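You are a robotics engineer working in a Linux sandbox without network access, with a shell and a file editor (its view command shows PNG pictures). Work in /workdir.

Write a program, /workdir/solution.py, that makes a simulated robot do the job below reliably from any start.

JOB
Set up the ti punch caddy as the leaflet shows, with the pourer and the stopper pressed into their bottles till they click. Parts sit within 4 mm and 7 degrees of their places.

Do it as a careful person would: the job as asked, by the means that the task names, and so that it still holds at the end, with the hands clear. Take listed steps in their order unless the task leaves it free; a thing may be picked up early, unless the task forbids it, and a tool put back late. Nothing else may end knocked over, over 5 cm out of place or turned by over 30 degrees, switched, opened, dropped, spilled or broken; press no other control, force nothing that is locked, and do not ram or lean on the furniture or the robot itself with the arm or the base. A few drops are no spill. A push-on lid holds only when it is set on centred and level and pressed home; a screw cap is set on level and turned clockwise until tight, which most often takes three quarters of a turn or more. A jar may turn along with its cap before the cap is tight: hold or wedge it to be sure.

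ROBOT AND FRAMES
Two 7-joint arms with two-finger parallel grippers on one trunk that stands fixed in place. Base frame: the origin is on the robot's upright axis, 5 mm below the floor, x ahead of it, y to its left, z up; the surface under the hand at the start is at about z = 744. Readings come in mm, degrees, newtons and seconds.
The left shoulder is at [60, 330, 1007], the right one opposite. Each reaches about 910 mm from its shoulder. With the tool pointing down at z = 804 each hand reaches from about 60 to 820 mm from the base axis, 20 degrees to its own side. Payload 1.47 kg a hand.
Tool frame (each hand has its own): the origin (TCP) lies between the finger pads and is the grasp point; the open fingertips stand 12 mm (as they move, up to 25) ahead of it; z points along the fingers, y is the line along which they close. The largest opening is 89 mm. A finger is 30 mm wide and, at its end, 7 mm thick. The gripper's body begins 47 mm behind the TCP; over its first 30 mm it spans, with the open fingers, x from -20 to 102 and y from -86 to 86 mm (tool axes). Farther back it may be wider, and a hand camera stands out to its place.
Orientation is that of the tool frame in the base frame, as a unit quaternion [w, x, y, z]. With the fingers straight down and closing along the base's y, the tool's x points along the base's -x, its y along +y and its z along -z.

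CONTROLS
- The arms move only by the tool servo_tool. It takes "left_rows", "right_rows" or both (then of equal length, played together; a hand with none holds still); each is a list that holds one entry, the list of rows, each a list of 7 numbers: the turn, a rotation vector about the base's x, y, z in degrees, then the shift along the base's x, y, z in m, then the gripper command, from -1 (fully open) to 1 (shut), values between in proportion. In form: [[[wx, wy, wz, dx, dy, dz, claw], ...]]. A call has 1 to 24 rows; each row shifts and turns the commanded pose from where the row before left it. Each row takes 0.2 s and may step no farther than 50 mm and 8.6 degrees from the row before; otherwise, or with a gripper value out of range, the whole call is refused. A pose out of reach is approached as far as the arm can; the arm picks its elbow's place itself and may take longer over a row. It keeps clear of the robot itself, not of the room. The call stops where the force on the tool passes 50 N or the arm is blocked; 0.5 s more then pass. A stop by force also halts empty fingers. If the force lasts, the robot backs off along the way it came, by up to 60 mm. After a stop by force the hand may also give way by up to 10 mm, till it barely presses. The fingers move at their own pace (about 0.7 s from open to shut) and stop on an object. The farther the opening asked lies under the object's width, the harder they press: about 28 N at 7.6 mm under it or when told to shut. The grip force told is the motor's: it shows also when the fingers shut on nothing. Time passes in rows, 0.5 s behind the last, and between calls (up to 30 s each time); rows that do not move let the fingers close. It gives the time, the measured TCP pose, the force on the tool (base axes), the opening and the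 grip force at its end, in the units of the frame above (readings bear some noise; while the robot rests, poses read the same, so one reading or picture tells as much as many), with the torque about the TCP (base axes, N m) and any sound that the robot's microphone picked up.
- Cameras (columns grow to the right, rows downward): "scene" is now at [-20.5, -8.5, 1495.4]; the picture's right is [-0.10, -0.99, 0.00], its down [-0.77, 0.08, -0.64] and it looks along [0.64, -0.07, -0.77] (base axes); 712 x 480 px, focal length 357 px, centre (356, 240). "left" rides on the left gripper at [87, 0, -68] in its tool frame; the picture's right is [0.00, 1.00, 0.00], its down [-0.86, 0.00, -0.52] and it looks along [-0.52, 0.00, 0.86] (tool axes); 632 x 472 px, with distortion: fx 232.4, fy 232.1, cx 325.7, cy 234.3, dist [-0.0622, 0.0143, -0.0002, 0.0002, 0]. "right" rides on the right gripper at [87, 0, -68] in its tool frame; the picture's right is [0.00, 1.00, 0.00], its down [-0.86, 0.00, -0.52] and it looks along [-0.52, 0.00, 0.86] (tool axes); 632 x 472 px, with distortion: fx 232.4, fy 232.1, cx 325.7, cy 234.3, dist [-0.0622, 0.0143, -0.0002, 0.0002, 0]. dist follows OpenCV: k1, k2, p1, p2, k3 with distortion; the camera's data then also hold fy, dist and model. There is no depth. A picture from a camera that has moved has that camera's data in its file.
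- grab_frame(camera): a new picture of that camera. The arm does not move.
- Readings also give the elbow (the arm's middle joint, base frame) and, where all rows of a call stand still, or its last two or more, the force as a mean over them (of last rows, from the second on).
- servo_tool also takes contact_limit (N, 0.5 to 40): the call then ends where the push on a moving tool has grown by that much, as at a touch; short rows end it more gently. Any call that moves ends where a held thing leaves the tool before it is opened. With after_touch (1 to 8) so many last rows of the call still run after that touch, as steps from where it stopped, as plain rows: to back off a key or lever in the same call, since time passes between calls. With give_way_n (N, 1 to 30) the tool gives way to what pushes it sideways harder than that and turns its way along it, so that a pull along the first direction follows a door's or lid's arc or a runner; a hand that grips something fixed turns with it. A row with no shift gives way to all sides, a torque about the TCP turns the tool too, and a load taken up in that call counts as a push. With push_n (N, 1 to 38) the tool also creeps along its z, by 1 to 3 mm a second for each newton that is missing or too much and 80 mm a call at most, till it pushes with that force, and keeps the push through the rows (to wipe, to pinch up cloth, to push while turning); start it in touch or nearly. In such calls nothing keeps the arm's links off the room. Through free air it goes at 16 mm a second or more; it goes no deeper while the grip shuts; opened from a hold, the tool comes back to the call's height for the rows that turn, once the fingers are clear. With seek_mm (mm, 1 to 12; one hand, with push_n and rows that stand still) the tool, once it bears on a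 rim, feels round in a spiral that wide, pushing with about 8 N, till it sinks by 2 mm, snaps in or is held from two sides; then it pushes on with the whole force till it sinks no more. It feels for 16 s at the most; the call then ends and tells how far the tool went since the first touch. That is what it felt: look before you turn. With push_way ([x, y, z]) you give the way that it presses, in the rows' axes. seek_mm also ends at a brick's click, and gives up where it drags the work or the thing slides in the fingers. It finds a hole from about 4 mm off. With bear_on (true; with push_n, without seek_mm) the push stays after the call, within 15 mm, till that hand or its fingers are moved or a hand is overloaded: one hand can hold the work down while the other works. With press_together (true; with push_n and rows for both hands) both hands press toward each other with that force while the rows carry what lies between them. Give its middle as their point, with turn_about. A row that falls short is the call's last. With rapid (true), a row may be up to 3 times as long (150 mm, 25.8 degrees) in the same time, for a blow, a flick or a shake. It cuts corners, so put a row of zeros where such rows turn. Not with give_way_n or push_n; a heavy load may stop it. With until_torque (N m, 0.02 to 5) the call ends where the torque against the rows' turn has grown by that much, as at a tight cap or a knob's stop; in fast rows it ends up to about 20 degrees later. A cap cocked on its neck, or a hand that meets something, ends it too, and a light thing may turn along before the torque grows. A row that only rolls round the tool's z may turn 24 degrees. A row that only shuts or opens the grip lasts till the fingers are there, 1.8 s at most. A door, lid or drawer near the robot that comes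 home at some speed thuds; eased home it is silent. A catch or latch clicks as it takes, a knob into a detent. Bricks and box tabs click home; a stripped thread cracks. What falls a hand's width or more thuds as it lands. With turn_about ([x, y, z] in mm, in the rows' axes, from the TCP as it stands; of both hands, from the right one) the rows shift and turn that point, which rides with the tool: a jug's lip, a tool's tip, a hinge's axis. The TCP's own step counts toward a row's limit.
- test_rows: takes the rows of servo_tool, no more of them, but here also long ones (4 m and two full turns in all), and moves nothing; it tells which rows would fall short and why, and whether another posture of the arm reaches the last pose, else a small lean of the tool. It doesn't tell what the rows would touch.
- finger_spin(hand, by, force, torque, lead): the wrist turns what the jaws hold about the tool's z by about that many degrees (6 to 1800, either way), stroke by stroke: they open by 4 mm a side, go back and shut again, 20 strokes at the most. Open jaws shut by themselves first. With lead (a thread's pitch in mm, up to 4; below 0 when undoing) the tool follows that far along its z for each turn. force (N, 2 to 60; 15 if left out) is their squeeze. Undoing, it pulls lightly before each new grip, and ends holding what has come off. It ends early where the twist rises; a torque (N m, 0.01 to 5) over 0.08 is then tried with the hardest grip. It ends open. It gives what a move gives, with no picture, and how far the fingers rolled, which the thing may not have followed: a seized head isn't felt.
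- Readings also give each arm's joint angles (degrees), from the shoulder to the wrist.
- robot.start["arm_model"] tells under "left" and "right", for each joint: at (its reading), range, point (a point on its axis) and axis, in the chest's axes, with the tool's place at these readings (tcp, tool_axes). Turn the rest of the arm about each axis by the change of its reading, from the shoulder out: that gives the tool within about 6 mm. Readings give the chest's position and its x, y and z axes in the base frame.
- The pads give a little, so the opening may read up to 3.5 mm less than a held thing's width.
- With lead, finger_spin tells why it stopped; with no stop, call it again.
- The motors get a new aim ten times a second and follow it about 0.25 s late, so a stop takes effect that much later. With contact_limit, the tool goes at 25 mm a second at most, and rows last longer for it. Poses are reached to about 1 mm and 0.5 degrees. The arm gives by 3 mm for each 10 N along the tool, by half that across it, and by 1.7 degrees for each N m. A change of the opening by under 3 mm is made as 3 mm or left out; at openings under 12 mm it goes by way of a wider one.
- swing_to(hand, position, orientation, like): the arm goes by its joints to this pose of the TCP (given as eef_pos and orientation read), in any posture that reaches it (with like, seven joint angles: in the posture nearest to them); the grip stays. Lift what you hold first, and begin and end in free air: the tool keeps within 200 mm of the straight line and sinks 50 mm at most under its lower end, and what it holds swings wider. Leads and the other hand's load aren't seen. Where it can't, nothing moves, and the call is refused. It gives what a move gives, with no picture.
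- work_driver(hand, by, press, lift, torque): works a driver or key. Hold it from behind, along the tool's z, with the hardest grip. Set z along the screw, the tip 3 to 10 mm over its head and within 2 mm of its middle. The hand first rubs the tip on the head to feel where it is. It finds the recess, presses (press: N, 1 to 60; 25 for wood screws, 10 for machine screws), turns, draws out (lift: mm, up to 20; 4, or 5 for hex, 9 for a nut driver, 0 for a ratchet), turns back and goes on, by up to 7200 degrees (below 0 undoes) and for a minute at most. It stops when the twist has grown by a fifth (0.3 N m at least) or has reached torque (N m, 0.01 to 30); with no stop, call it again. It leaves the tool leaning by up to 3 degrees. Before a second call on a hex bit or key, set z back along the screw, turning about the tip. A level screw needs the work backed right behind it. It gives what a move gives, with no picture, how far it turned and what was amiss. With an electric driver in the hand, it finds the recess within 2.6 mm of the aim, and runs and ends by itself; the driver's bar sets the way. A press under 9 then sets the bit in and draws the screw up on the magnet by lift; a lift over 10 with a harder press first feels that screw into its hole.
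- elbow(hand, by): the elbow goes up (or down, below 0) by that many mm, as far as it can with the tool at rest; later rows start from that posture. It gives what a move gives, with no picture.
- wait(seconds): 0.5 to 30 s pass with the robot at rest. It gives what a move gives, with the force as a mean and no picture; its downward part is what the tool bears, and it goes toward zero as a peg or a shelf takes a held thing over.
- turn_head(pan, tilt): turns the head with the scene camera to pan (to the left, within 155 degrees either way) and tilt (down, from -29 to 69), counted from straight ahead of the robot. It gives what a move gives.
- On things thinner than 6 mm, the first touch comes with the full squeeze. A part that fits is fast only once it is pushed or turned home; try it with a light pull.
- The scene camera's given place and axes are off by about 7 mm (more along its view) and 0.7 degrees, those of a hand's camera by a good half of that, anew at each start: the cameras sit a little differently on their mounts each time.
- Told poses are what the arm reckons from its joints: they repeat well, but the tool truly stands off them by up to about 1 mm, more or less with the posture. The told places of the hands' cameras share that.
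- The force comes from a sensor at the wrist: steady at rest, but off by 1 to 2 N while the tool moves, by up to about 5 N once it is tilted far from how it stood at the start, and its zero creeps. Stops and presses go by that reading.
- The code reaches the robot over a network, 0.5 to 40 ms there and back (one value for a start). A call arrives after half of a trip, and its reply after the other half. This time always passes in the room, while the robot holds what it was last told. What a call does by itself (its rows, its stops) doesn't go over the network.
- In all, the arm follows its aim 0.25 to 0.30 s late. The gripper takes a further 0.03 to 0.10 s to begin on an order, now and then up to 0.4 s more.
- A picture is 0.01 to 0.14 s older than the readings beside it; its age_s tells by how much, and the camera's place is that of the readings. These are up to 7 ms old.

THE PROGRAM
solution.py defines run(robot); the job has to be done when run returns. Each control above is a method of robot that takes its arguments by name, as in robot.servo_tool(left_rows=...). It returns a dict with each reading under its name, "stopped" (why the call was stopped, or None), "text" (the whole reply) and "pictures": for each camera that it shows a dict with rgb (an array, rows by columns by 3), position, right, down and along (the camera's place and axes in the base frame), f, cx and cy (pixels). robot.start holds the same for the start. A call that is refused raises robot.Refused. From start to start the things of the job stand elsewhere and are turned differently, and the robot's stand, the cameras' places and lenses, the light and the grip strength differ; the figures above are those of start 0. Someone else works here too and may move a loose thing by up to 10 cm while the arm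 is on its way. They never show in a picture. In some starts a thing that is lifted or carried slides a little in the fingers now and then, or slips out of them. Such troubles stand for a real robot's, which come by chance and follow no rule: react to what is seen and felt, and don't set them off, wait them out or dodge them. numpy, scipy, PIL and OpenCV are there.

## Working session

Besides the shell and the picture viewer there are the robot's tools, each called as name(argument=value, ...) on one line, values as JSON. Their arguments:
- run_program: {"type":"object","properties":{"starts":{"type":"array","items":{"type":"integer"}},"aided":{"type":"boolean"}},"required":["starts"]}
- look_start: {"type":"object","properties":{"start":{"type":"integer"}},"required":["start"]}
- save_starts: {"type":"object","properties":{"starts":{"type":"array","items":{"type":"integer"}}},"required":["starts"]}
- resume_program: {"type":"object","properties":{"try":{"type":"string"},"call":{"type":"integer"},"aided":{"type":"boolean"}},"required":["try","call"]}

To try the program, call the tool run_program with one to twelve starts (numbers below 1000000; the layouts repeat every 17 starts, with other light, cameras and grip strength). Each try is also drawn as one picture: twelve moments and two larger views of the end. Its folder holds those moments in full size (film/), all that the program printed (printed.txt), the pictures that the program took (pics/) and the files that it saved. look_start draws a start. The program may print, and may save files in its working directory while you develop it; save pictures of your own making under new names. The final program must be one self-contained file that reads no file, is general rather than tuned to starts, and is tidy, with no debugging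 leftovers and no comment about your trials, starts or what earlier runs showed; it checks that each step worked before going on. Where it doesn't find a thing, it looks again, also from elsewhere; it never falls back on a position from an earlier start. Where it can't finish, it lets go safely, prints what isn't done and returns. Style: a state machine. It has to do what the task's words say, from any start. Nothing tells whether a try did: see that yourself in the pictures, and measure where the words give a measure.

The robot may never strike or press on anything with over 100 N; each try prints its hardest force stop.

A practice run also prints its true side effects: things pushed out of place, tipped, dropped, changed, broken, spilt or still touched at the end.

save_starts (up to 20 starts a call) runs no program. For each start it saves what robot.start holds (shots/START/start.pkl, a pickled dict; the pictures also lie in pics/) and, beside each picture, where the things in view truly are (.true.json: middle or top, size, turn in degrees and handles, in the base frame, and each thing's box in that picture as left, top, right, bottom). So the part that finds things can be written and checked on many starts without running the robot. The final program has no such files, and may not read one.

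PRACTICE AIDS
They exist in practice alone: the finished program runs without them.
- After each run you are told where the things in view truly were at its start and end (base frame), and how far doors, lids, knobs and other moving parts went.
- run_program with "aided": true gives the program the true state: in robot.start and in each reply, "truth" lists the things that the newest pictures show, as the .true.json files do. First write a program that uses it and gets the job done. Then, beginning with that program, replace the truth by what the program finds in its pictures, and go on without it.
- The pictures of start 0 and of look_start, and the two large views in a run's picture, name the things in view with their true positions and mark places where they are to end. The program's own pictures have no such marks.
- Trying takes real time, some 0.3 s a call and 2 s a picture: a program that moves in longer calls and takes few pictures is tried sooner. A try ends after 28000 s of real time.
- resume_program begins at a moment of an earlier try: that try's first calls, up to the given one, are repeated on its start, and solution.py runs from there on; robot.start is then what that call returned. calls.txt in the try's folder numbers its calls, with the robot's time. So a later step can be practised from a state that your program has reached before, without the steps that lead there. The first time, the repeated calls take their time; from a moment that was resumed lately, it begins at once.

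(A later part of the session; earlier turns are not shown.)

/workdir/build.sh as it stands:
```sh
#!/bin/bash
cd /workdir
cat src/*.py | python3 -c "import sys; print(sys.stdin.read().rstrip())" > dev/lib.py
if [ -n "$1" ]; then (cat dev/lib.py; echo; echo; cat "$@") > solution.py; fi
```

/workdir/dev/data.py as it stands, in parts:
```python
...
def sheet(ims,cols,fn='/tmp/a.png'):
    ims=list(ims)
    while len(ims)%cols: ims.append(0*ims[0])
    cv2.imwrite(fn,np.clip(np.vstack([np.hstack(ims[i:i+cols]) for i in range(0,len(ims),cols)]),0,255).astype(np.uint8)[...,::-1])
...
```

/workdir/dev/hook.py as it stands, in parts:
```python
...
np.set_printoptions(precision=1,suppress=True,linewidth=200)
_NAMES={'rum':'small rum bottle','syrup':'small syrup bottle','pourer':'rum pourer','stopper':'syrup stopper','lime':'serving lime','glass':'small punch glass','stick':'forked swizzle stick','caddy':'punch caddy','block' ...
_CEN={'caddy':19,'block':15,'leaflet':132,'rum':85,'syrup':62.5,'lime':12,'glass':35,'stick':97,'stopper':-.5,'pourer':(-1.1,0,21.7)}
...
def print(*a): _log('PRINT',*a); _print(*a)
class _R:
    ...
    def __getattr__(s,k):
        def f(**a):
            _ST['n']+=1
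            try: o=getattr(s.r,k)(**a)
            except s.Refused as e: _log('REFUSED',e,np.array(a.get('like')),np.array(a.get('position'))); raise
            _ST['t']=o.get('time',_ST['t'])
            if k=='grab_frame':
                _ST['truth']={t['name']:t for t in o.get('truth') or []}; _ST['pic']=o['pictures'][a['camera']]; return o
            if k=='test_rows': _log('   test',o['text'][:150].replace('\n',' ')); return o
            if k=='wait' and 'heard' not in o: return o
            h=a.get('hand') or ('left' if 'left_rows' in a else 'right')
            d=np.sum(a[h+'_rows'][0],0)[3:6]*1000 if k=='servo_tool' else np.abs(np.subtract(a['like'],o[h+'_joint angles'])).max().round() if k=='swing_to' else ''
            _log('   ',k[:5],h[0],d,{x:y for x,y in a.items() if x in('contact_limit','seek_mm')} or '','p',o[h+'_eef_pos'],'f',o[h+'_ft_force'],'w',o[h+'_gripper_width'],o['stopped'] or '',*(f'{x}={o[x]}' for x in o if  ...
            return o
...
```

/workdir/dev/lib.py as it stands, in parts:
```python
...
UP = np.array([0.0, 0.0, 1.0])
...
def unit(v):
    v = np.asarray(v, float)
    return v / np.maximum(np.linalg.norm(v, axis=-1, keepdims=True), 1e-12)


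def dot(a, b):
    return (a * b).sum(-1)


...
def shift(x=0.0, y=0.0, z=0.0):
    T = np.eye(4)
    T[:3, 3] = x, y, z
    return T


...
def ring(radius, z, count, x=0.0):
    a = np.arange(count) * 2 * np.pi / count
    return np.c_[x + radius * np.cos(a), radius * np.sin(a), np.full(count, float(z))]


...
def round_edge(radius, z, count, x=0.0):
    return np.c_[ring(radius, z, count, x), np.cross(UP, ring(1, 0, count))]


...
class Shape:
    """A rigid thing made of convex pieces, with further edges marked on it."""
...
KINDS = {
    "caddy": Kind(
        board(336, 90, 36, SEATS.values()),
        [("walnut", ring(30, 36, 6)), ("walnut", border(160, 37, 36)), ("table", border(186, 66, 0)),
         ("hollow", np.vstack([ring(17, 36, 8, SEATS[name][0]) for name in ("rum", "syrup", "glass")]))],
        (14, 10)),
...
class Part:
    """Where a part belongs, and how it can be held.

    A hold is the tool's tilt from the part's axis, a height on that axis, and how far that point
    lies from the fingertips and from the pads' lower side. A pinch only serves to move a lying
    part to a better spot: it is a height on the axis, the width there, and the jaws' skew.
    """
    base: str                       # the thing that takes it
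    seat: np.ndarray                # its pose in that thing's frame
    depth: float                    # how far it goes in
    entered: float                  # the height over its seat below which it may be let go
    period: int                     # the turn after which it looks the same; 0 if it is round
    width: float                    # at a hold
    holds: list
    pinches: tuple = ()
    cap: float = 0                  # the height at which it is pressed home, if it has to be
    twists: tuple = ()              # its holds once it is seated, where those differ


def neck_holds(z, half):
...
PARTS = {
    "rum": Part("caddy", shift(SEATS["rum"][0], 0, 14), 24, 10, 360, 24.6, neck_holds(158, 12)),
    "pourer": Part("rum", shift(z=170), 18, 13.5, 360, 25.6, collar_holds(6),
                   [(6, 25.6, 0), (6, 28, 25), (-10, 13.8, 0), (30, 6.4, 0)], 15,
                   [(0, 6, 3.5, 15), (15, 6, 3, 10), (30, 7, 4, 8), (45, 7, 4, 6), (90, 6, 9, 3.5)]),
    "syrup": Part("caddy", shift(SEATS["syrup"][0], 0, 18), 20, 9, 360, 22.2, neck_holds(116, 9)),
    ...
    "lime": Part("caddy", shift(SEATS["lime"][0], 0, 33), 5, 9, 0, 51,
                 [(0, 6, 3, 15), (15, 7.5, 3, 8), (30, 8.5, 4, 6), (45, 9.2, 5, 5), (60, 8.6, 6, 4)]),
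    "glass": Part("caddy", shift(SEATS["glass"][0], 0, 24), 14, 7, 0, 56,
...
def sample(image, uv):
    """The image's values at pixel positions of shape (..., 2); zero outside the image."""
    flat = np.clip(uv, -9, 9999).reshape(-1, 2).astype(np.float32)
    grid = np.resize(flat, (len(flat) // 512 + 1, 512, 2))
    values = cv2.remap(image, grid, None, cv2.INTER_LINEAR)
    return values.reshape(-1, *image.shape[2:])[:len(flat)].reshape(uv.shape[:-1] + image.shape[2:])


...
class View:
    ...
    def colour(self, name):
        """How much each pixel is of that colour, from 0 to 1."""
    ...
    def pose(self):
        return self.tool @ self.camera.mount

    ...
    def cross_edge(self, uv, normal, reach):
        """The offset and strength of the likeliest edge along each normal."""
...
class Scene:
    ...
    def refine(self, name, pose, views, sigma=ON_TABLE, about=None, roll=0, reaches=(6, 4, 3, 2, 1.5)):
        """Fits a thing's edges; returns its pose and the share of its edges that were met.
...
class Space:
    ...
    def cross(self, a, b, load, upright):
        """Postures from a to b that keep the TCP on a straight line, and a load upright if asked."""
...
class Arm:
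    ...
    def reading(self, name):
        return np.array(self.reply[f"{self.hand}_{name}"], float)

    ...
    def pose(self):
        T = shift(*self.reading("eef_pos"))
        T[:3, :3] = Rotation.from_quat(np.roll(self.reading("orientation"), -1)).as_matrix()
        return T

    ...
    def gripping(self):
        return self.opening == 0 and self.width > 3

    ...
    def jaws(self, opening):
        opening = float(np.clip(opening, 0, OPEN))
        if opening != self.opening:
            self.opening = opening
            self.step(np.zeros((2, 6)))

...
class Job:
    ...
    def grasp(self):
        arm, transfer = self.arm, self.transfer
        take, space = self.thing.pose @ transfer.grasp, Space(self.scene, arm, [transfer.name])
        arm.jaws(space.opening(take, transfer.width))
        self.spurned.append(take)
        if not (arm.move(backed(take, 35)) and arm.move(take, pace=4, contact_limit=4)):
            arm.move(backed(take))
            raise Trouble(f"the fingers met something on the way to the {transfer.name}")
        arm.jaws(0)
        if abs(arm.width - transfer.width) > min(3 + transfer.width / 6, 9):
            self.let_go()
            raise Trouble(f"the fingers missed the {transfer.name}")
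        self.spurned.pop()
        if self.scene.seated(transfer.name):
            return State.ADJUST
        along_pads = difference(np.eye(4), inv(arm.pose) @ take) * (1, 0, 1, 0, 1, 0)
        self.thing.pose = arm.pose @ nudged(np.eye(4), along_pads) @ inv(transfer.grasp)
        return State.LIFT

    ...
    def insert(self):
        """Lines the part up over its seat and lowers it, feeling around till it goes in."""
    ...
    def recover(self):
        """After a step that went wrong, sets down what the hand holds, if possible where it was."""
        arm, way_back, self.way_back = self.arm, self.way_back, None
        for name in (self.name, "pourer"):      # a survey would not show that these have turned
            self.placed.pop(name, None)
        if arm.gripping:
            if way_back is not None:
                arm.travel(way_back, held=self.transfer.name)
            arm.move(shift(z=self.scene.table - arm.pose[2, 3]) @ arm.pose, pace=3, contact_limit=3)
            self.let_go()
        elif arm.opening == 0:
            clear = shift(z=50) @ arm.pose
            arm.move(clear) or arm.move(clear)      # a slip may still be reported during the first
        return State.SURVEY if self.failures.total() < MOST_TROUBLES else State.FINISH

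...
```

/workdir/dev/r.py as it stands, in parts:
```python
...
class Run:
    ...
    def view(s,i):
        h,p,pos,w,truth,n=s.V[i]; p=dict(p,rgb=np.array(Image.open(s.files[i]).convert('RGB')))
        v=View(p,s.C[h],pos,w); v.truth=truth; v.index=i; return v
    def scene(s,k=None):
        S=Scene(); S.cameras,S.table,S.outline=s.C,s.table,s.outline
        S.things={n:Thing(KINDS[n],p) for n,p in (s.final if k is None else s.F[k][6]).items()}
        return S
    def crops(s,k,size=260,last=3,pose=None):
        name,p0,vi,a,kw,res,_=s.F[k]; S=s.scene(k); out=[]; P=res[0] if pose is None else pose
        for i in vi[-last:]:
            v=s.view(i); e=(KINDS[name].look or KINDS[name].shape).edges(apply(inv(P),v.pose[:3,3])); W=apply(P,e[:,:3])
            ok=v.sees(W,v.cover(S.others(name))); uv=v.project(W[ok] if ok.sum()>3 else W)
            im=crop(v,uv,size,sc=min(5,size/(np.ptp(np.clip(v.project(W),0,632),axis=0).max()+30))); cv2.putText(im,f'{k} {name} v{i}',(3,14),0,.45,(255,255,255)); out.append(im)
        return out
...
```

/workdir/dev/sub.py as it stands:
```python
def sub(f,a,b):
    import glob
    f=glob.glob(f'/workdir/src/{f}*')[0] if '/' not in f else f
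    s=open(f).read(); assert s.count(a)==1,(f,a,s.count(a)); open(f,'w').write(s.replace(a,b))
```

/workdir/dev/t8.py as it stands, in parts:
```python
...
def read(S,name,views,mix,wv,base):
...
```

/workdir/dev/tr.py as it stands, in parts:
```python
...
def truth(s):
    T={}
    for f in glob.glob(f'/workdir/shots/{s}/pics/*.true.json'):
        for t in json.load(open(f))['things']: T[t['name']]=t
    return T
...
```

```bash
cd /workdir && for d in runs/02[245]*; do grep -h -B1 "LIFT lime" $d/log.txt | grep servo | sed 's/.* w /w /' | tr '\n' ' '; grep -h "plan lime" $d/log.txt | cut -d' ' -f8-14 | tr '\n' ' '; echo $d; done; sed -n '1,/^def fingertip/p' src/30_shapes.py; cd dev; python3 r.py 025_start11:83,84,117,124,165 025_start14:$(grep -m1 -A9 "INSPECT lime" ../runs/025_start14/log.txt | grep -m1 "fit" | awk '{print $4}')
```

```text
w 44.8  cost 0.4 w 51 165/-15 > -123/-15 cost 0.7 w 51 -135/-15 > -105/-15 cost 0.7 w 51 -105/-15 > -105/-15 runs/022_start11
w 46.4  cost 0.4 w 51 -180/-15 > 77/-15 runs/022_start13
w 44.3  cost 0.5 w 51 90/-15 > 63/-15 runs/022_start4
w 45.7  cost 1.2 w 51 45/45 > 65/45 runs/022_start5
w 44.4  cost 0.6 w 51 -45/30 > -72/30 runs/022_start8
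w 44.8  cost 1.1 w 51 -0/30 > 95/30 runs/022_start9
w 43.5  cost 0.7 w 51 -120/-15 > 107/-15 runs/024_start0
w 45.2  cost 0.3 w 51 150/-15 > -92/-15 cost 0.4 w 51 150/-15 > -71/-15 runs/024_start1
w 44.4  cost 0.7 w 51 -30/30 > 61/30 runs/024_start2
w 45.3  cost 0.5 w 51 15/30 > 77/30 runs/024_start3
w 46.4  cost 0.4 w 51 -135/-15 > 126/-15 runs/024_start6
runs/024_start7
runs/025_start10
w 46.2  cost 0.5 w 51 165/-15 > -102/-15 runs/025_start11
runs/025_start12
w 44.2  cost 0.5 w 51 165/-15 > 93/-15 runs/025_start14
w 43.7  cost 0.5 w 51 -180/-30 > 88/-30 runs/025_start15
runs/025_start16
w 44.8  cost 1.2 w 51 -90/-15 > 62/-15 runs/025_start7
# ------------------------------------------------------------------ shapes

def box(x, y, z):
    """A solid for gap(): centre, half sizes, and the rounding of its upright edges."""
    limits = np.sort([x, y, z])
    return np.r_[limits.mean(1), np.ptp(limits, axis=1) / 2, 0]


def cylinder(radius, z):
    return np.r_[box((-radius, radius), (-radius, radius), z)[:6], radius]


def corners(solid):
    if solid[6]:
        return np.vstack([ring(solid[6], solid[2] + s * solid[5], 12) for s in (-1, 1)])
    return solid[:3] + solid[3:6] * np.array(list(itertools.product((-1, 1), repeat=3)))


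def gap(solids, points):
    """Distance from each point to each solid; negative inside."""
    d = np.abs(points[:, None] - solids[:, :3]) - solids[:, 3:6]
    x, y, z = d[..., 0] + solids[:, 6], d[..., 1] + solids[:, 6], d[..., 2]

    def outside(a, b):
        return np.hypot(np.maximum(a, 0), np.maximum(b, 0)) + np.minimum(np.maximum(a, b), 0)

    return outside(outside(x, y) - solids[:, 6], z)


def straight_edge(a, b, count):
    return np.c_[line(a, b, count, 0.08), np.tile(unit(np.subtract(b, a)), (count, 1))]


def round_edge(radius, z, count, x=0.0):
    return np.c_[ring(radius, z, count, x), np.cross(UP, ring(1, 0, count))]


class Cone:
    """A round piece from a to b. An end given as a number is that height on the z axis."""

    def __init__(self, a, b, radius_a, radius_b=None):
        self.a, self.b = (np.array(p, float) if np.ndim(p) else p * UP for p in (a, b))
        self.radii = radius_a, radius_a if radius_b is None else radius_b
        self.length, self.axis = np.linalg.norm(self.b - self.a), unit(self.b - self.a)
        u = unit(np.cross([0.1, 1, 0], self.axis))
        self.spokes = ring(1, 0, 24 if radius_a > 5 else 8)[:, :2] @ [u, np.cross(self.axis, u)]
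        self.hull = np.vstack([self.section(0), self.section(1)])

    def section(self, t):
        return self.a + t * (self.b - self.a) + np.interp(t, (0, 1), self.radii) * self.spokes

    def surface(self):
        pitch, skip = (12, 1) if self.radii[0] > 15 else (5, 2)
        steps = np.linspace(0, 1, 2 + int(self.length / pitch))
        return np.vstack([self.section(t)[::skip] for t in steps])

    def edges(self, eye):
        """Both end rims, and the two flanks as they are seen from the eye."""
        (ra, rb), height = self.radii, dot(eye - self.a, self.axis)
        toward = eye - self.a - height * self.axis
        c = (ra + (rb - ra) * height / self.length) / (np.linalg.norm(toward) + 1e-9)
        found = [np.c_[self.hull, np.tile(np.cross(self.axis, self.spokes), (2, 1))]]
        for side in (-1, 1) if abs(c) < 1 else ():
            out = c * unit(toward) + side * np.sqrt(1 - c * c) * np.cross(self.axis, unit(toward))
            found.append(straight_edge(self.a + ra * out, self.b + rb * out,
                                       int(2 * self.length ** 0.6)))
        return np.vstack(found)


class Slab:
    """A board `length` long in x, with its top face from a to b (each y, z)."""

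    def __init__(self, length, a, b, depth, pitch):
        self.top = np.array([(-length / 2, *a), (length / 2, *a), (length / 2, *b), (-length / 2, *b)])
        self.hull = np.vstack([self.top, self.top - depth * UP])
        self.depth, self.pitch = depth, pitch

    def sides(self):
        for a, b in zip(self.top, np.roll(self.top, -1, axis=0)):
            yield a, b, 2 + int(np.linalg.norm(b - a) / self.pitch)

    def surface(self):
        (a, b, n), (_, c, m), _, _ = self.sides()
        face = line(a, b, n // 2)[:, None] + line(0 * b, c - b, m // 2)
        rim = np.vstack([line(*side) for side in self.sides()])
        drops = np.linspace(0, self.depth, round(1.2 + self.depth / 12))
        return np.vstack([face.reshape(-1, 3)] + [rim - drop * UP for drop in drops])

    def edges(self, eye):
        return np.vstack([straight_edge(*side) for side in self.sides()])


class Shape:
    """A rigid thing made of convex pieces, with further edges marked on it."""

    def __init__(self, pieces, marks=()):
        self.pieces, self.marks = pieces, list(marks)

    @cached_property
    def cloud(self):
        return np.vstack([piece.surface() for piece in self.pieces])

    @cached_property
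    def solids(self):
        return np.array([box(*zip(p.hull.min(0), p.hull.max(0))) if p.b[:2].any()
                         else cylinder(max(p.radii), (p.a[2], p.b[2])) for p in self.pieces])

    def edges(self, eye):
        """Rows of point and direction: the marks, and the outline as seen from the eye."""
        along = unit(-eye)
        right = unit(np.cross(along, [0.3, 0.5, 0.8]))
        axes = np.c_[right, np.cross(along, right), along]

        def flat(points):
            p = (points - eye) @ axes
            return (p[:, :2] * np.linalg.norm(eye) / np.maximum(p[:, 2:], 1)).astype(np.float32)

        hulls = [cv2.convexHull(flat(piece.hull)) for piece in self.pieces]
        found = list(self.marks)
        for piece, hull in zip(self.pieces, hulls):
            back = ((piece.hull - eye) @ along).max() + 1
            found = [mark[[depth < back or cv2.pointPolygonTest(hull, p, False) < 0 for depth, p in
                           zip((mark[:, :3] - eye) @ along, flat(mark[:, :3]).tolist())]] for mark in found]
        for piece, own in zip(self.pieces, hulls):
            edge = piece.edges(eye)
            found.append(edge[[all(cv2.pointPolygonTest(hull, p, True) < (0.05 if hull is own else 0.2)
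                                   for hull in hulls) or isinstance(piece, Slab)
                               for p in flat(edge[:, :3]).tolist()]])
        return np.vstack(found)


def fingertip(width):
```

View /tmp/a.png

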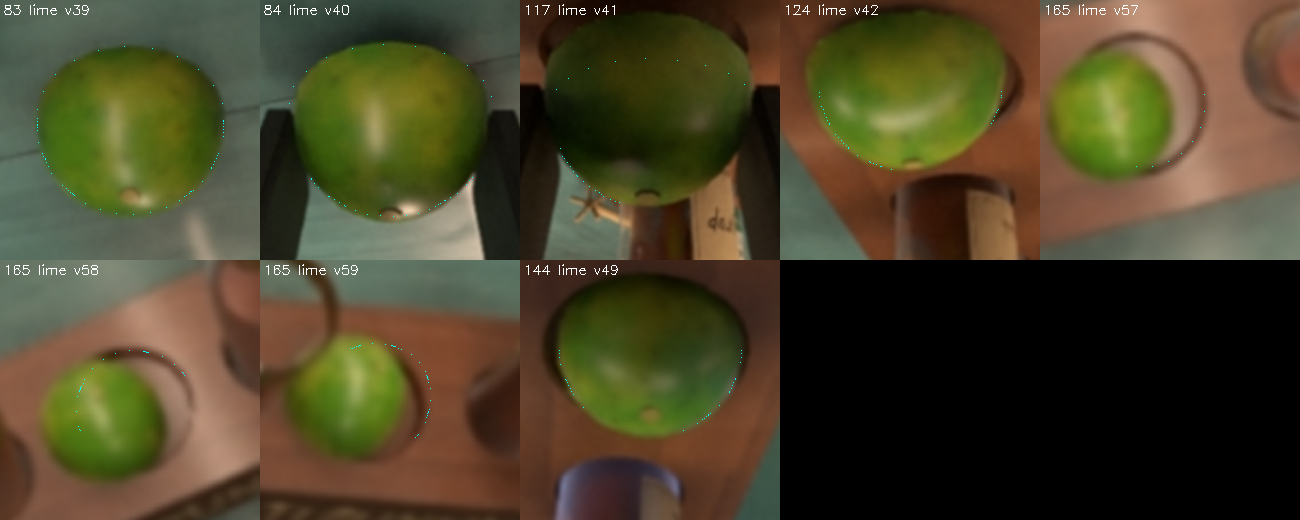

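```bash
cd /workdir && cat > /tmp/e8.py <<'EOF'
import sys; sys.path.insert(0,'dev')
from sub import sub
sub('30','''class Slab:''','''class Dome(Cone):
    """An ellipsoid that is widest at the height `waist` and cut off at the height zero."""

    def __init__(self, radius, waist, top):
        super().__init__(0, top, radius)
        self.scale, self.middle = np.array([radius, radius, top - waist]), waist * UP
        latitudes = np.linspace(np.arcsin(waist / (waist - top)), 1.4, 7)
        self.hull = np.vstack([ring(np.cos(a), np.sin(a), 24) for a in latitudes]) * self.scale + self.middle

    def surface(self):
        return self.hull

    def edges(self, eye):
        eye = (eye - self.middle) / self.scale
        around = spokes(unit(eye), 48)
        points = (eye / dot(eye, eye) + np.sqrt(abs(1 - 1 / dot(eye, eye))) * around) * self.scale + self.middle
        outline = np.c_[points, unit(np.cross(eye, around) * self.scale)]
        return np.vstack([outline[points[:, 2] > 0], round_edge(self.hull[0, 0], 0, 48)])


class Slab:''')
sub('30','''        u = unit(np.cross([0.1, 1, 0], self.axis))
        self.spokes = ring(1, 0, 24 if radius_a > 5 else 8)[:, :2] @ [u, np.cross(self.axis, u)]
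''','''        self.spokes = spokes(self.axis, 24 if radius_a > 5 else 8)
''')
sub('30','''class Cone:''','''def spokes(axis, count):
    u = unit(np.cross([0.1, 1, 0], axis))
    return ring(1, 0, count)[:, :2] @ [u, np.cross(axis, u)]


class Cone:''')
sub('35','''        Shape([Cone(0, 6, 25.6, 24.8), Cone(6, 12, 24.8, 22.2), Cone(12, 17, 22.2, 18.1),
               Cone(17, 21, 18.1, 12.4), Cone(21, 24, 12.4, 4)]),
''','''        Shape([Dome(25.6, 0, 24)], colour="lime"),
''')
sub('30','''    """A rigid thing made of convex pieces, with further edges marked on it."""

    def __init__(self, pieces, marks=()):
        self.pieces, self.marks = pieces, list(marks)
''','''    """A rigid thing made of convex pieces, with further edges marked on it, and its colour if it has but one."""

    def __init__(self, pieces, marks=(), colour=None):
        self.pieces, self.marks, self.colour = pieces, list(marks), colour
''')
sub('40','''    def cross_edge(self, uv, normal, reach):
        """The offset and strength of the likeliest edge along each normal."""
''','''    def cross_edge(self, uv, normal, reach, colour):
        """The offset and strength of the likeliest edge along each normal, of that colour if one is named."""
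''')
sub('40','''        before, here, after = slope''','''        if colour:
            sides = [sample(self.colour(colour), across[:, 1:-1] + k * normal[:, None]) for k in (-2.5, 2.5)]
            slope *= np.clip(3 * np.abs(sides[0] - sides[1]) - 0.5, 0, 1)
        before, here, after = slope''')
sub('40','view.cross_edge(uv, normal, reach)','view.cross_edge(uv, normal, reach, shape.colour)')
EOF
python3 /tmp/e8.py; ./build.sh; cd dev; cat > m1.py <<'EOF'
from h1 import *
D=[]
for d in sorted(glob.glob('/workdir/runs/02[245]*')):
    R=Run(d.split('/')[-1]); seen=set()
    for k,f in enumerate(R.F):
        if f[0]=='lime' and len(f[2])==1 and f[2][0] not in seen:
            seen.add(f[2][0]); v=R.view(f[2][0]); t=v.truth.get('serving lime')
            if t and t['tilt']<2 and np.linalg.norm(v.pose[:3,3]-t['centre'])<220: D.append((R,k,R.scene(k),v,shift(*np.subtract(t['centre'],(0,0,12))),t))
print(len(D),D[0][5])
for col in ('lime',):
  for r,w,top in ((25.6,0,24),(25,0,24),(25,3,24),(24.5,0,24),(24.5,3,24),(24.5,5,24),(25,5,24),(24,2,24),(25,3,23)):
    KINDS['lime'].shape=Shape([Dome(r,w,top)],colour=col)
    o=[S.refine('lime',P,[v],(2,2,2,0,0,0)) for R,k,S,v,P,t in D]
    rng=[dot((q[0]-d[4])[:3,3],unit((d[4]-d[3].pose)[:3,3])) for q,d in zip(o,D)]
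    print(col,r,w,top,np.percentile([q[1]*100 for q in o],(5,20,50)),np.median(rng).round(1),np.median([(q[0]-d[4])[2,3] for q,d in zip(o,D)]).round(1))
EOF
python3 m1.py
```

```text
57 {'name': 'serving lime', 'centre': [467.0, -254.0, 745.0], 'size': [52.0, 52.0, 24.0], 'yaw': -108.0, 'tilt': 0, 'foot_top_z': [733.0, 757.0]}
lime 25.6 0 24 [42.8 54.1 82.4] 0.3 -0.4
lime 25 0 24 [43.6 55.6 78.8] -1.3 0.9
lime 25 3 24 [48.1 59.3 81.1] -0.4 -0.3
lime 24.5 0 24 [47.  56.5 77.5] -2.7 1.6
lime 24.5 3 24 [51.1 60.6 81. ] -1.6 0.7
lime 24.5 5 24 [53.5 63.3 76.9] -1.0 0.1
lime 25 5 24 [53.5 63.3 77.8] -0.2 -0.9
lime 24 2 24 [45.8 58.9 78. ] -3.3 1.9
lime 25 3 23 [42.3 58.8 80.8] -0.8 0.2
```

```bash
cd /workdir/dev; sed -i '/^print(len(D)/,$d' m1.py; cat > m2.py <<'EOF'
from m1 import *
KINDS['lime'].shape=Shape([Dome(25.2,3,24)],colour='lime')
o=[S.refine('lime',P,[v],(2,2,2,0,0,0)) for R,k,S,v,P,t in D]
idx=np.argsort([q[1] for q in o])[[0,1,2,3,5,7,9,12]]
print([round(o[i][1],2) for i in idx]); sheet(sum((D[i][0].crops(D[i][1],size=340,pose=o[i][0]) for i in idx),[]),4)
EOF
python3 m2.py
```

```text
[np.float64(0.42), np.float64(0.44), np.float64(0.44), np.float64(0.46), np.float64(0.49), np.float64(0.5), np.float64(0.52), np.float64(0.61)]
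```

View /tmp/a.png

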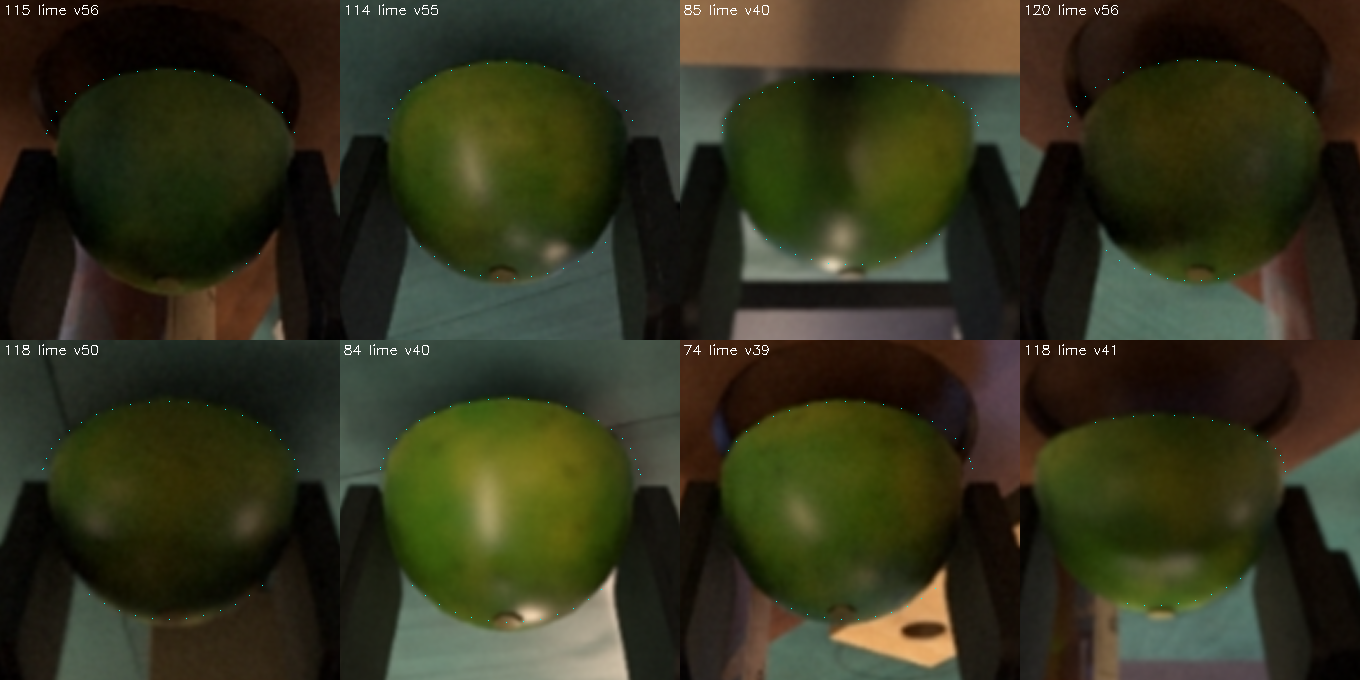

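```bash
cd /workdir && cat > /tmp/e9.py <<'EOF'
import sys; sys.path.insert(0,'dev')
from sub import sub
s=open('src/30_shapes.py').read()
a=s.index('class Dome'); b=s.index('class Slab')
s=s[:a]+'''class Dome(Cone):
    """Half an ellipsoid on its flat side."""

    def __init__(self, radius, height):
        super().__init__(0, height, radius)
        self.scale = np.array([radius, radius, height])
        self.hull = np.vstack([ring(np.cos(a), np.sin(a), 24) for a in np.linspace(0, 1.4, 7)]) * self.scale

    def surface(self):
        return self.hull

    def edges(self, eye):
        eye = eye / self.scale
        around = spokes(unit(eye), 48)
        points = (eye / dot(eye, eye) + np.sqrt(abs(1 - 1 / dot(eye, eye))) * around) * self.scale
        outline = np.c_[points, unit(np.cross(eye, around) * self.scale)]
        return np.vstack([outline[points[:, 2] > 0], round_edge(self.scale[0], 0, 48)])


'''+s[b:]
open('src/30_shapes.py','w').write(s)
sub('35','Dome(25.6, 0, 24)','Dome(25.4, 24)')
sub('35','''    twists: tuple = ()              # its holds once it is seated, where those differ
''','''    twists: tuple = ()              # its holds once it is seated, where those differ
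    grip: float = 0                 # the opening to which the jaws close on it; more if it is soft
''')
sub('35','''(45, 9.2, 5, 5), (60, 8.6, 6, 4)]),''','''(45, 9.2, 5, 5), (60, 8.6, 6, 4)], grip=47.5),''')
sub('70','''        return self.opening == 0 and self.width > 3''','''        return self.width > 3 and self.reading("gripper_force") > 2''')
sub('80','arm.jaws(0)','arm.jaws(PARTS[transfer.name].grip)')
sub('80','''        if abs(arm.width - transfer.width) > min(''','''        if not arm.gripping or abs(arm.width - transfer.width) > min(''')
sub('80','''        elif arm.opening == 0:''','''        elif self.transfer and arm.opening == PARTS[self.transfer.name].grip:''')
EOF
python3 /tmp/e9.py; sed -i "s/'w',o\[h+'_gripper_width'\],/'w',o[h+'_gripper_width'],'g',round(o[h+'_gripper_force']),/" dev/hook.py; ./build.sh; ./L 10 "LIFT rum" 60 | grep -v " fit " | head -24 | cut -c1-200;  ./L 10 . 9999 | grep -E "plan|search rum|fit.* rum" | tail -9 | cut -c1-160; cd dev; python3 r.py 025_start10:v10,v11,v12,v13
```

```text
[36 58s] LIFT rum
[37 59s] servo l [ 0. 0.2 12.7] p [508.3 -105.9 927.0] f [0.1 -0.3 -3.3] w 24.6 
[39 60s] CARRY rum
[40 60s] REFUSED it found no way there; nothing moved [ 32.7 51. 2. 34. -13. 104.8 -50.6] [ 612.7 27.8 1006.8]
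[41 65s] servo l [104.6 133.9 77.8] p [613.1 27.4 1005.6] f [-0.3 -0.4 -3.7] w 24.2 
[42 67s] swing l 3.0 p [705.1 71.0 978.0] f [-0.7 1.9 10.3] w 23.8 
[42 67s] PRINT carry: the left arm did not arrive (None)
[42 67s] RECOVER rum
[43 67s] REFUSED it found no way there; nothing moved [35.1 48.5 2.6 49.3 -0.7 89.6 -5.1] [578.9 -57.5 937.7]
[44 70s] servo l [-126.2 -128.5 -40.3] p [642.7 -12.4 977.1] f [-0.6 -0.5 2.0] w 0.0 the held thing left the tool
[44 70s] PRINT recover: the left arm did not arrive ( the held thing left the tool)
[44 70s] RECOVER rum
[45 71s] servo l [ 0. 0. 50.] p [640.9 -11.9 1006.6] f [0.0 -0.4 -0.1] w 0.0 
[45 71s] SURVEY rum
[46 74s] swing l 3.0 p [652.7 252.7 1068.2] f [-0.6 -0.3 0.0] w 0.0 
[47 75s] swing l 7.0 p [660.1 430.2 1109.5] f [-1.6 0.0 -0.4] w 0.0 
[48 77s] servo l [0. 0. 0.] p [660.2 429.5 1110.1] f [-1.5 -0.6 -0.3] w 88.9 
[51 79s] swing l 4.0 p [731.1 129.4 1110.0] f [-1.5 0.2 -0.1] w 88.9 
[54 82s] swing l 0.0 p [470.3 119.9 1110.0] f [-0.9 -0.2 -0.3] w 88.9 
[57 84s] swing l 1.0 p [419.6 380.4 1109.8] f [-1.3 -0.2 -0.2] w 88.9 
[60 87s] swing r 2.0 p [660.3 -430.0 1110.1] f [0.8 0.1 0.5] w 88.9 
[63 89s] swing r 1.0 p [729.7 -129.2 1109.9] f [-0.3 0.5 0.2] w 88.9 
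[66 92s] swing r 0.0 p [469.8 -119.8 1109.6] f [0.0 0.2 0.2] w 88.9 
[69 95s] swing r 1.0 p [419.6 -380.4 1110.6] f [0.0 0.3 0.2] w 88.9 
[71 96s] search rum [528. 126.6 771. ] 0.44
[71 96s] search rum [859.1 -52.9 771. ] 0.45
[71 96s] fit 33 rum [15 16 17] d [ 7.2 5.6 0. 0. -0. -2.6] met 0.11 ev 0.41 E [464.9 -13.8 1. ] yaw 77 tilt 90/91
[71 96s] fit 34 rum [15 16 17] d [-1.1 1.3 -1.2 1.3 -0.8 -0. ] met 0.12 ev 0.03 E [243.3 44.4 72.8] yaw -50 tilt 2/91
[101 128s] fit 46 rum [25 26 27] d [ 2.2 -2.1 0. -0. 0. -0. ] met 0.19 ev 0.04 E [154.3 2.6 60.2] yaw -10 tilt 0/91
[101 128s] search rum [516.7 132.5 771. ] 0.42
[101 128s] search rum [872.6 -64.2 771. ] 0.45
[101 128s] fit 47 rum [25 26 27] d [11.5 8. -0. -0. 0. -1.4] met 0.14 ev 0.39 E [474.7 -15.7 1. ] yaw -95 tilt 90/91
[101 128s] fit 48 rum [25 26 27] d [-1.4 0. 0. 0.3 -0.7 0. ] met 0.13 ev 0.03 E [243.3 44.5 74.1] yaw -50 tilt 1/91
```

View /tmp/a.png

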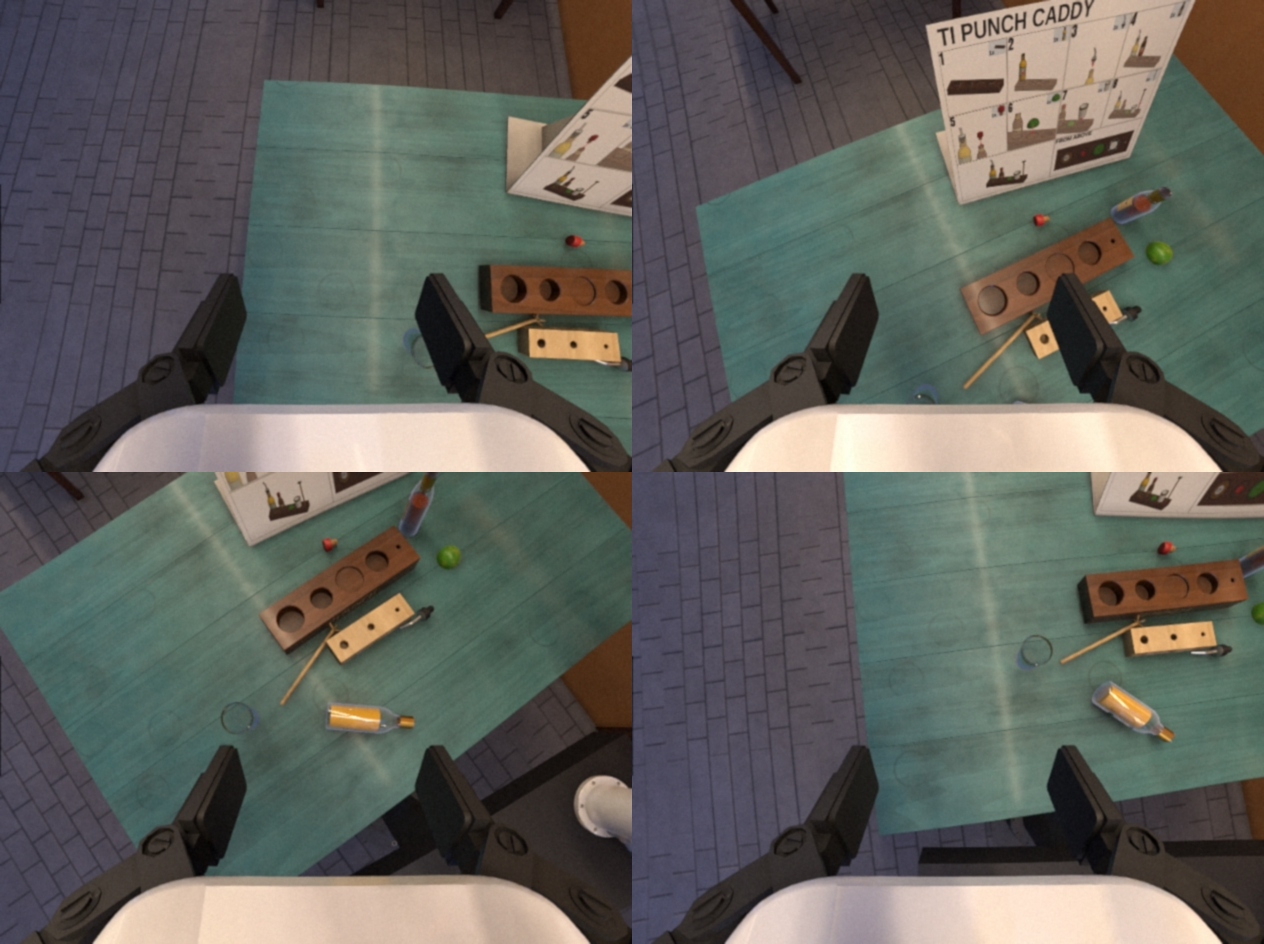

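```bash
cd /workdir && ./L 10 "PLAN rum" 22 | cut -c1-170 | grep -vE "fit .* met 0.[012]"; ls runs/025_start10/film; sed -n '36,46p' runs/025_start10/calls.txt | cut -c1-200
```

```text
[28 32s] PLAN rum
[28 32s] plan rum left cost 0.5 w 24.6 180/-15 > 57/-15 [ 505.5 -106.3 745.2] [706.7 72.2 759.1]
[28 32s] REACH rum
[29 47s] servo l [0. 0. 0.] p [419.9 380.0 1110.2] f [-1.1 -0.4 -0.2] w 40.6 
[30 50s] swing l 1.0 p [502.7 -7.9 997.5] f [0.1 0.0 0.2] w 40.6 
[31 53s] swing l 4.0 p [523.2 -106.2 970.6] f [0.3 0.0 0.2] w 40.6 
[33 54s] fit 26 rum [8] d [-0.9 -0.1 -0. 0. 0. -0. ] met 0.91 ev 0.25 E [-0.5 0.7 -0.8] yaw 1 tilt 0/0
[33 54s] fit 27 rum [8] d [-0.9 -0.1 0. 0. 0. -0. ] met 0.91 ev 0.25 E [-0.5 0.7 -0.8] yaw 1 tilt 0/0
[33 54s] GRASP rum
[34 55s] servo l [ -6.1 -0.1 -20.5] p [517.0 -105.8 948.5] f [0.2 -0.2 -0.2] w 40.6 
[35 57s] servo l [ -9.1 0. -33.8] c4 p [508.1 -106.1 915.0] f [0.2 -0.2 0.0] w 40.6 
[36 58s] servo l [0. 0. 0.] p [508.1 -106.1 915.0] f [0.3 -0.5 0.0] w 24.6 
[36 58s] LIFT rum
[37 59s] servo l [ 0. 0.2 12.7] p [508.3 -105.9 927.0] f [0.1 -0.3 -3.3] w 24.6 
[39 60s] fit 28 rum [9] d [-0.6 0. 1. 0. 0. 0. ] met 0.96 ev 0.18 E [-0.8 1. -0.8] yaw 1 tilt 0/0
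[39 60s] CARRY rum
[40 60s] REFUSED it found no way there; nothing moved [ 32.7 51. 2. 34. -13. 104.8 -50.6] [ 612.7 27.8 1006.8]
[41 65s] servo l [104.6 133.9 77.8] p [613.1 27.4 1005.6] f [-0.3 -0.4 -3.7] w 24.2 
[42 67s] swing l 3.0 p [705.1 71.0 978.0] f [-0.7 1.9 10.3] w 23.8 
[42 67s] PRINT carry: the left arm did not arrive (None)
[42 67s] RECOVER rum
[43 67s] REFUSED it found no way there; nothing moved [35.1 48.5 2.6 49.3 -0.7 89.6 -5.1] [578.9 -57.5 937.7]
00_0s.png
01_13s.png
02_25s.png
03_30s.png
04_53s.png
05_65s.png
06_77s.png
07_88s.png
08_102s.png
09_108s.png
10_120s.png
11_128s.png
36 58.4 s servo_tool
37 59.3 s servo_tool
38 60.3 s wait
39 60.4 s grab_frame
40 65.2 s servo_tool
41 66.8 s swing_to
42 69.7 s servo_tool
43 71.0 s servo_tool
44 74.2 s swing_to
45 75.4 s swing_to
46 76.9 s servo_tool
```

View /workdir/runs/025_start10/film.png

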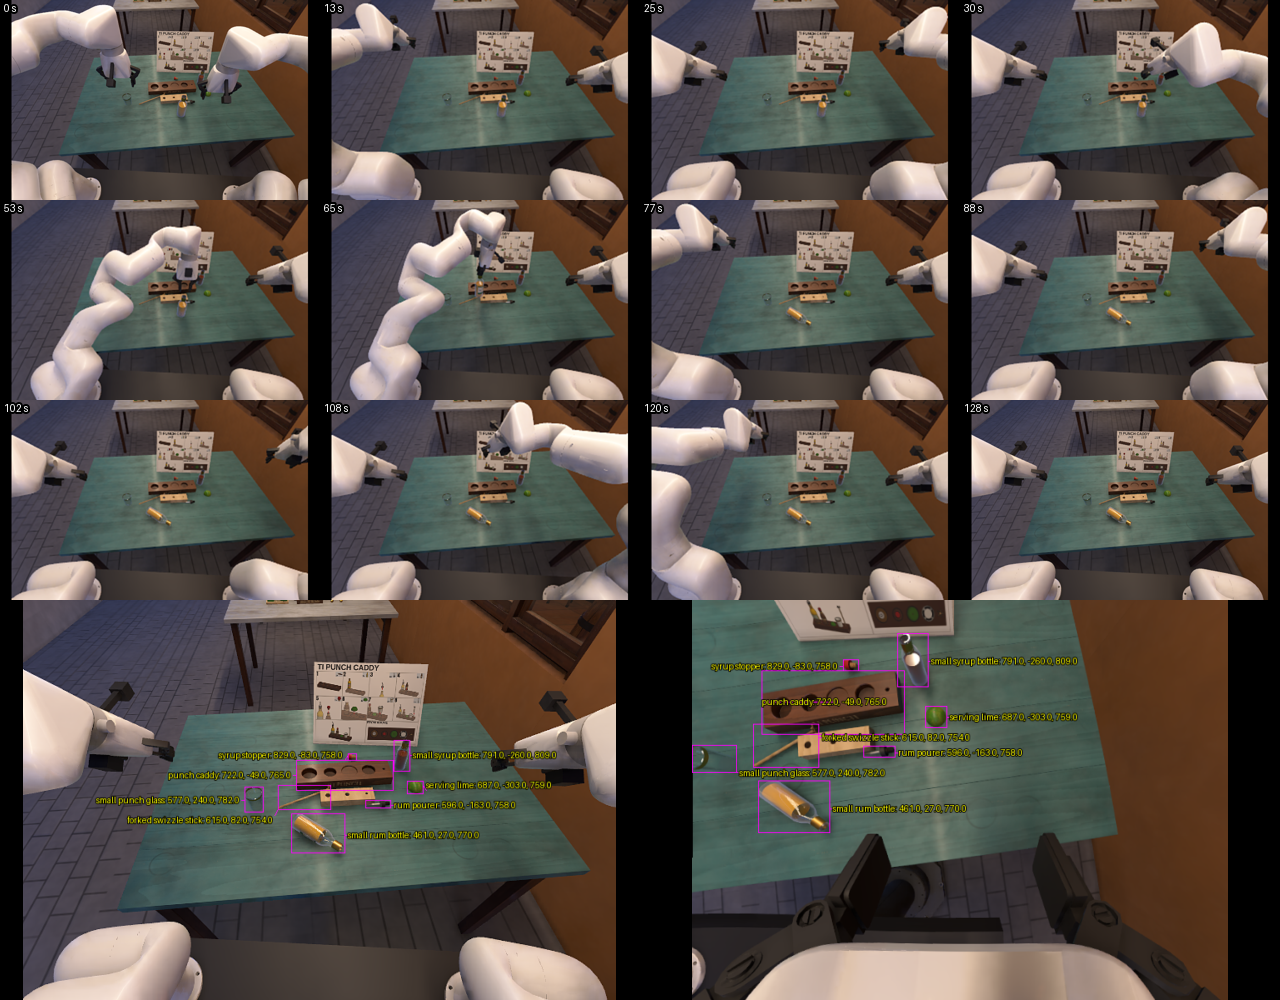

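```bash
cd /workdir && cat > solution.py <<'EOF'
def run(robot):
    for k in range(4):
        r=robot.wait(seconds=0.5 if k==0 else 2)
        o=robot.grab_frame(camera='left')
        print(r['time'],r['left_eef_pos'],r['left_gripper_width'],r['left_gripper_force'],r['left_ft_force'],r['left_wrist_torque'],[(t['centre'],t['tilt'],t['yaw']) for t in o['truth'] if 'rum b' in t['name']])
EOF
```

```text
(no output)
```

resume_program(try="025_start10", call=40, aided=true)

```text
start 10: the program ran to its end; ended at 73 s after 8 calls; force stops 0; side effects: punch rum is still touched; picture: runs/026_start10/film.png
truly, at the start (base frame, mm): punch caddy middle [722.0, -49.0, 765.0], turned -83.0 degrees; small rum bottle middle [505.0, -107.0, 831.0], turned 39.0 degrees; small syrup bottle middle [791.0, -260.0, 809.0], turned 96.0 degrees; serving lime middle [687.0, -303.0, 759.0], turned -116.0 degrees; small punch glass middle [577.0, 240.0, 782.0], turned -117.0 degrees; forked swizzle stick middle [614.0, 81.0, 754.0], turned -147.0 degrees; rum pourer middle [596.0, -163.0, 758.0], turned -171.0 degrees; syrup stopper middle [829.0, -83.0, 758.0], turned -96.0 degrees; drying block middle [618.0, -63.0, 761.0], turned -83.0 degrees
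truly, at the end (base frame, mm): punch caddy middle [722.0, -49.0, 765.0], turned -83.0 degrees; small rum bottle middle [605.0, 26.0, 897.0], turned -30.0 degrees; small syrup bottle middle [791.0, -260.0, 809.0], turned 96.0 degrees; serving lime middle [687.0, -303.0, 759.0], turned -116.0 degrees; small punch glass middle [577.0, 240.0, 782.0], turned -117.0 degrees; forked swizzle stick middle [621.0, 86.0, 754.0], turned -152.0 degrees; rum pourer middle [596.0, -163.0, 758.0], turned -171.0 degrees; syrup stopper middle [829.0, -83.0, 758.0], turned -96.0 degrees; drying block middle [622.0, -60.0, 761.0], turned -85.0 degrees
65.8 [612.7, 27.8, 1006.1] 25.0 28.0 [-0.3, -0.1, -3.8] [0.04, -0.07, -0.01] [([605.0, 26.0, 897.0], 7, -30.0)]
68.3 [612.7, 27.8, 1006.1] 25.0 28.2 [-0.3, -0.2, -3.8] [0.05, -0.07, -0.01] [([605.0, 26.0, 897.0], 7, -30.0)]
70.8 [612.7, 27.8, 1006.1] 25.0 27.2 [-0.2, -0.3, -3.8] [0.06, -0.06, -0.01] [([605.0, 26.0, 897.0], 7, -30.0)]
73.4 [612.7, 27.8, 1006.1] 25.0 27.8 [-0.2, -0.3, -3.8] [0.06, -0.05, -0.01] [([605.0, 26.0, 897.0], 7, -30.0)]
```

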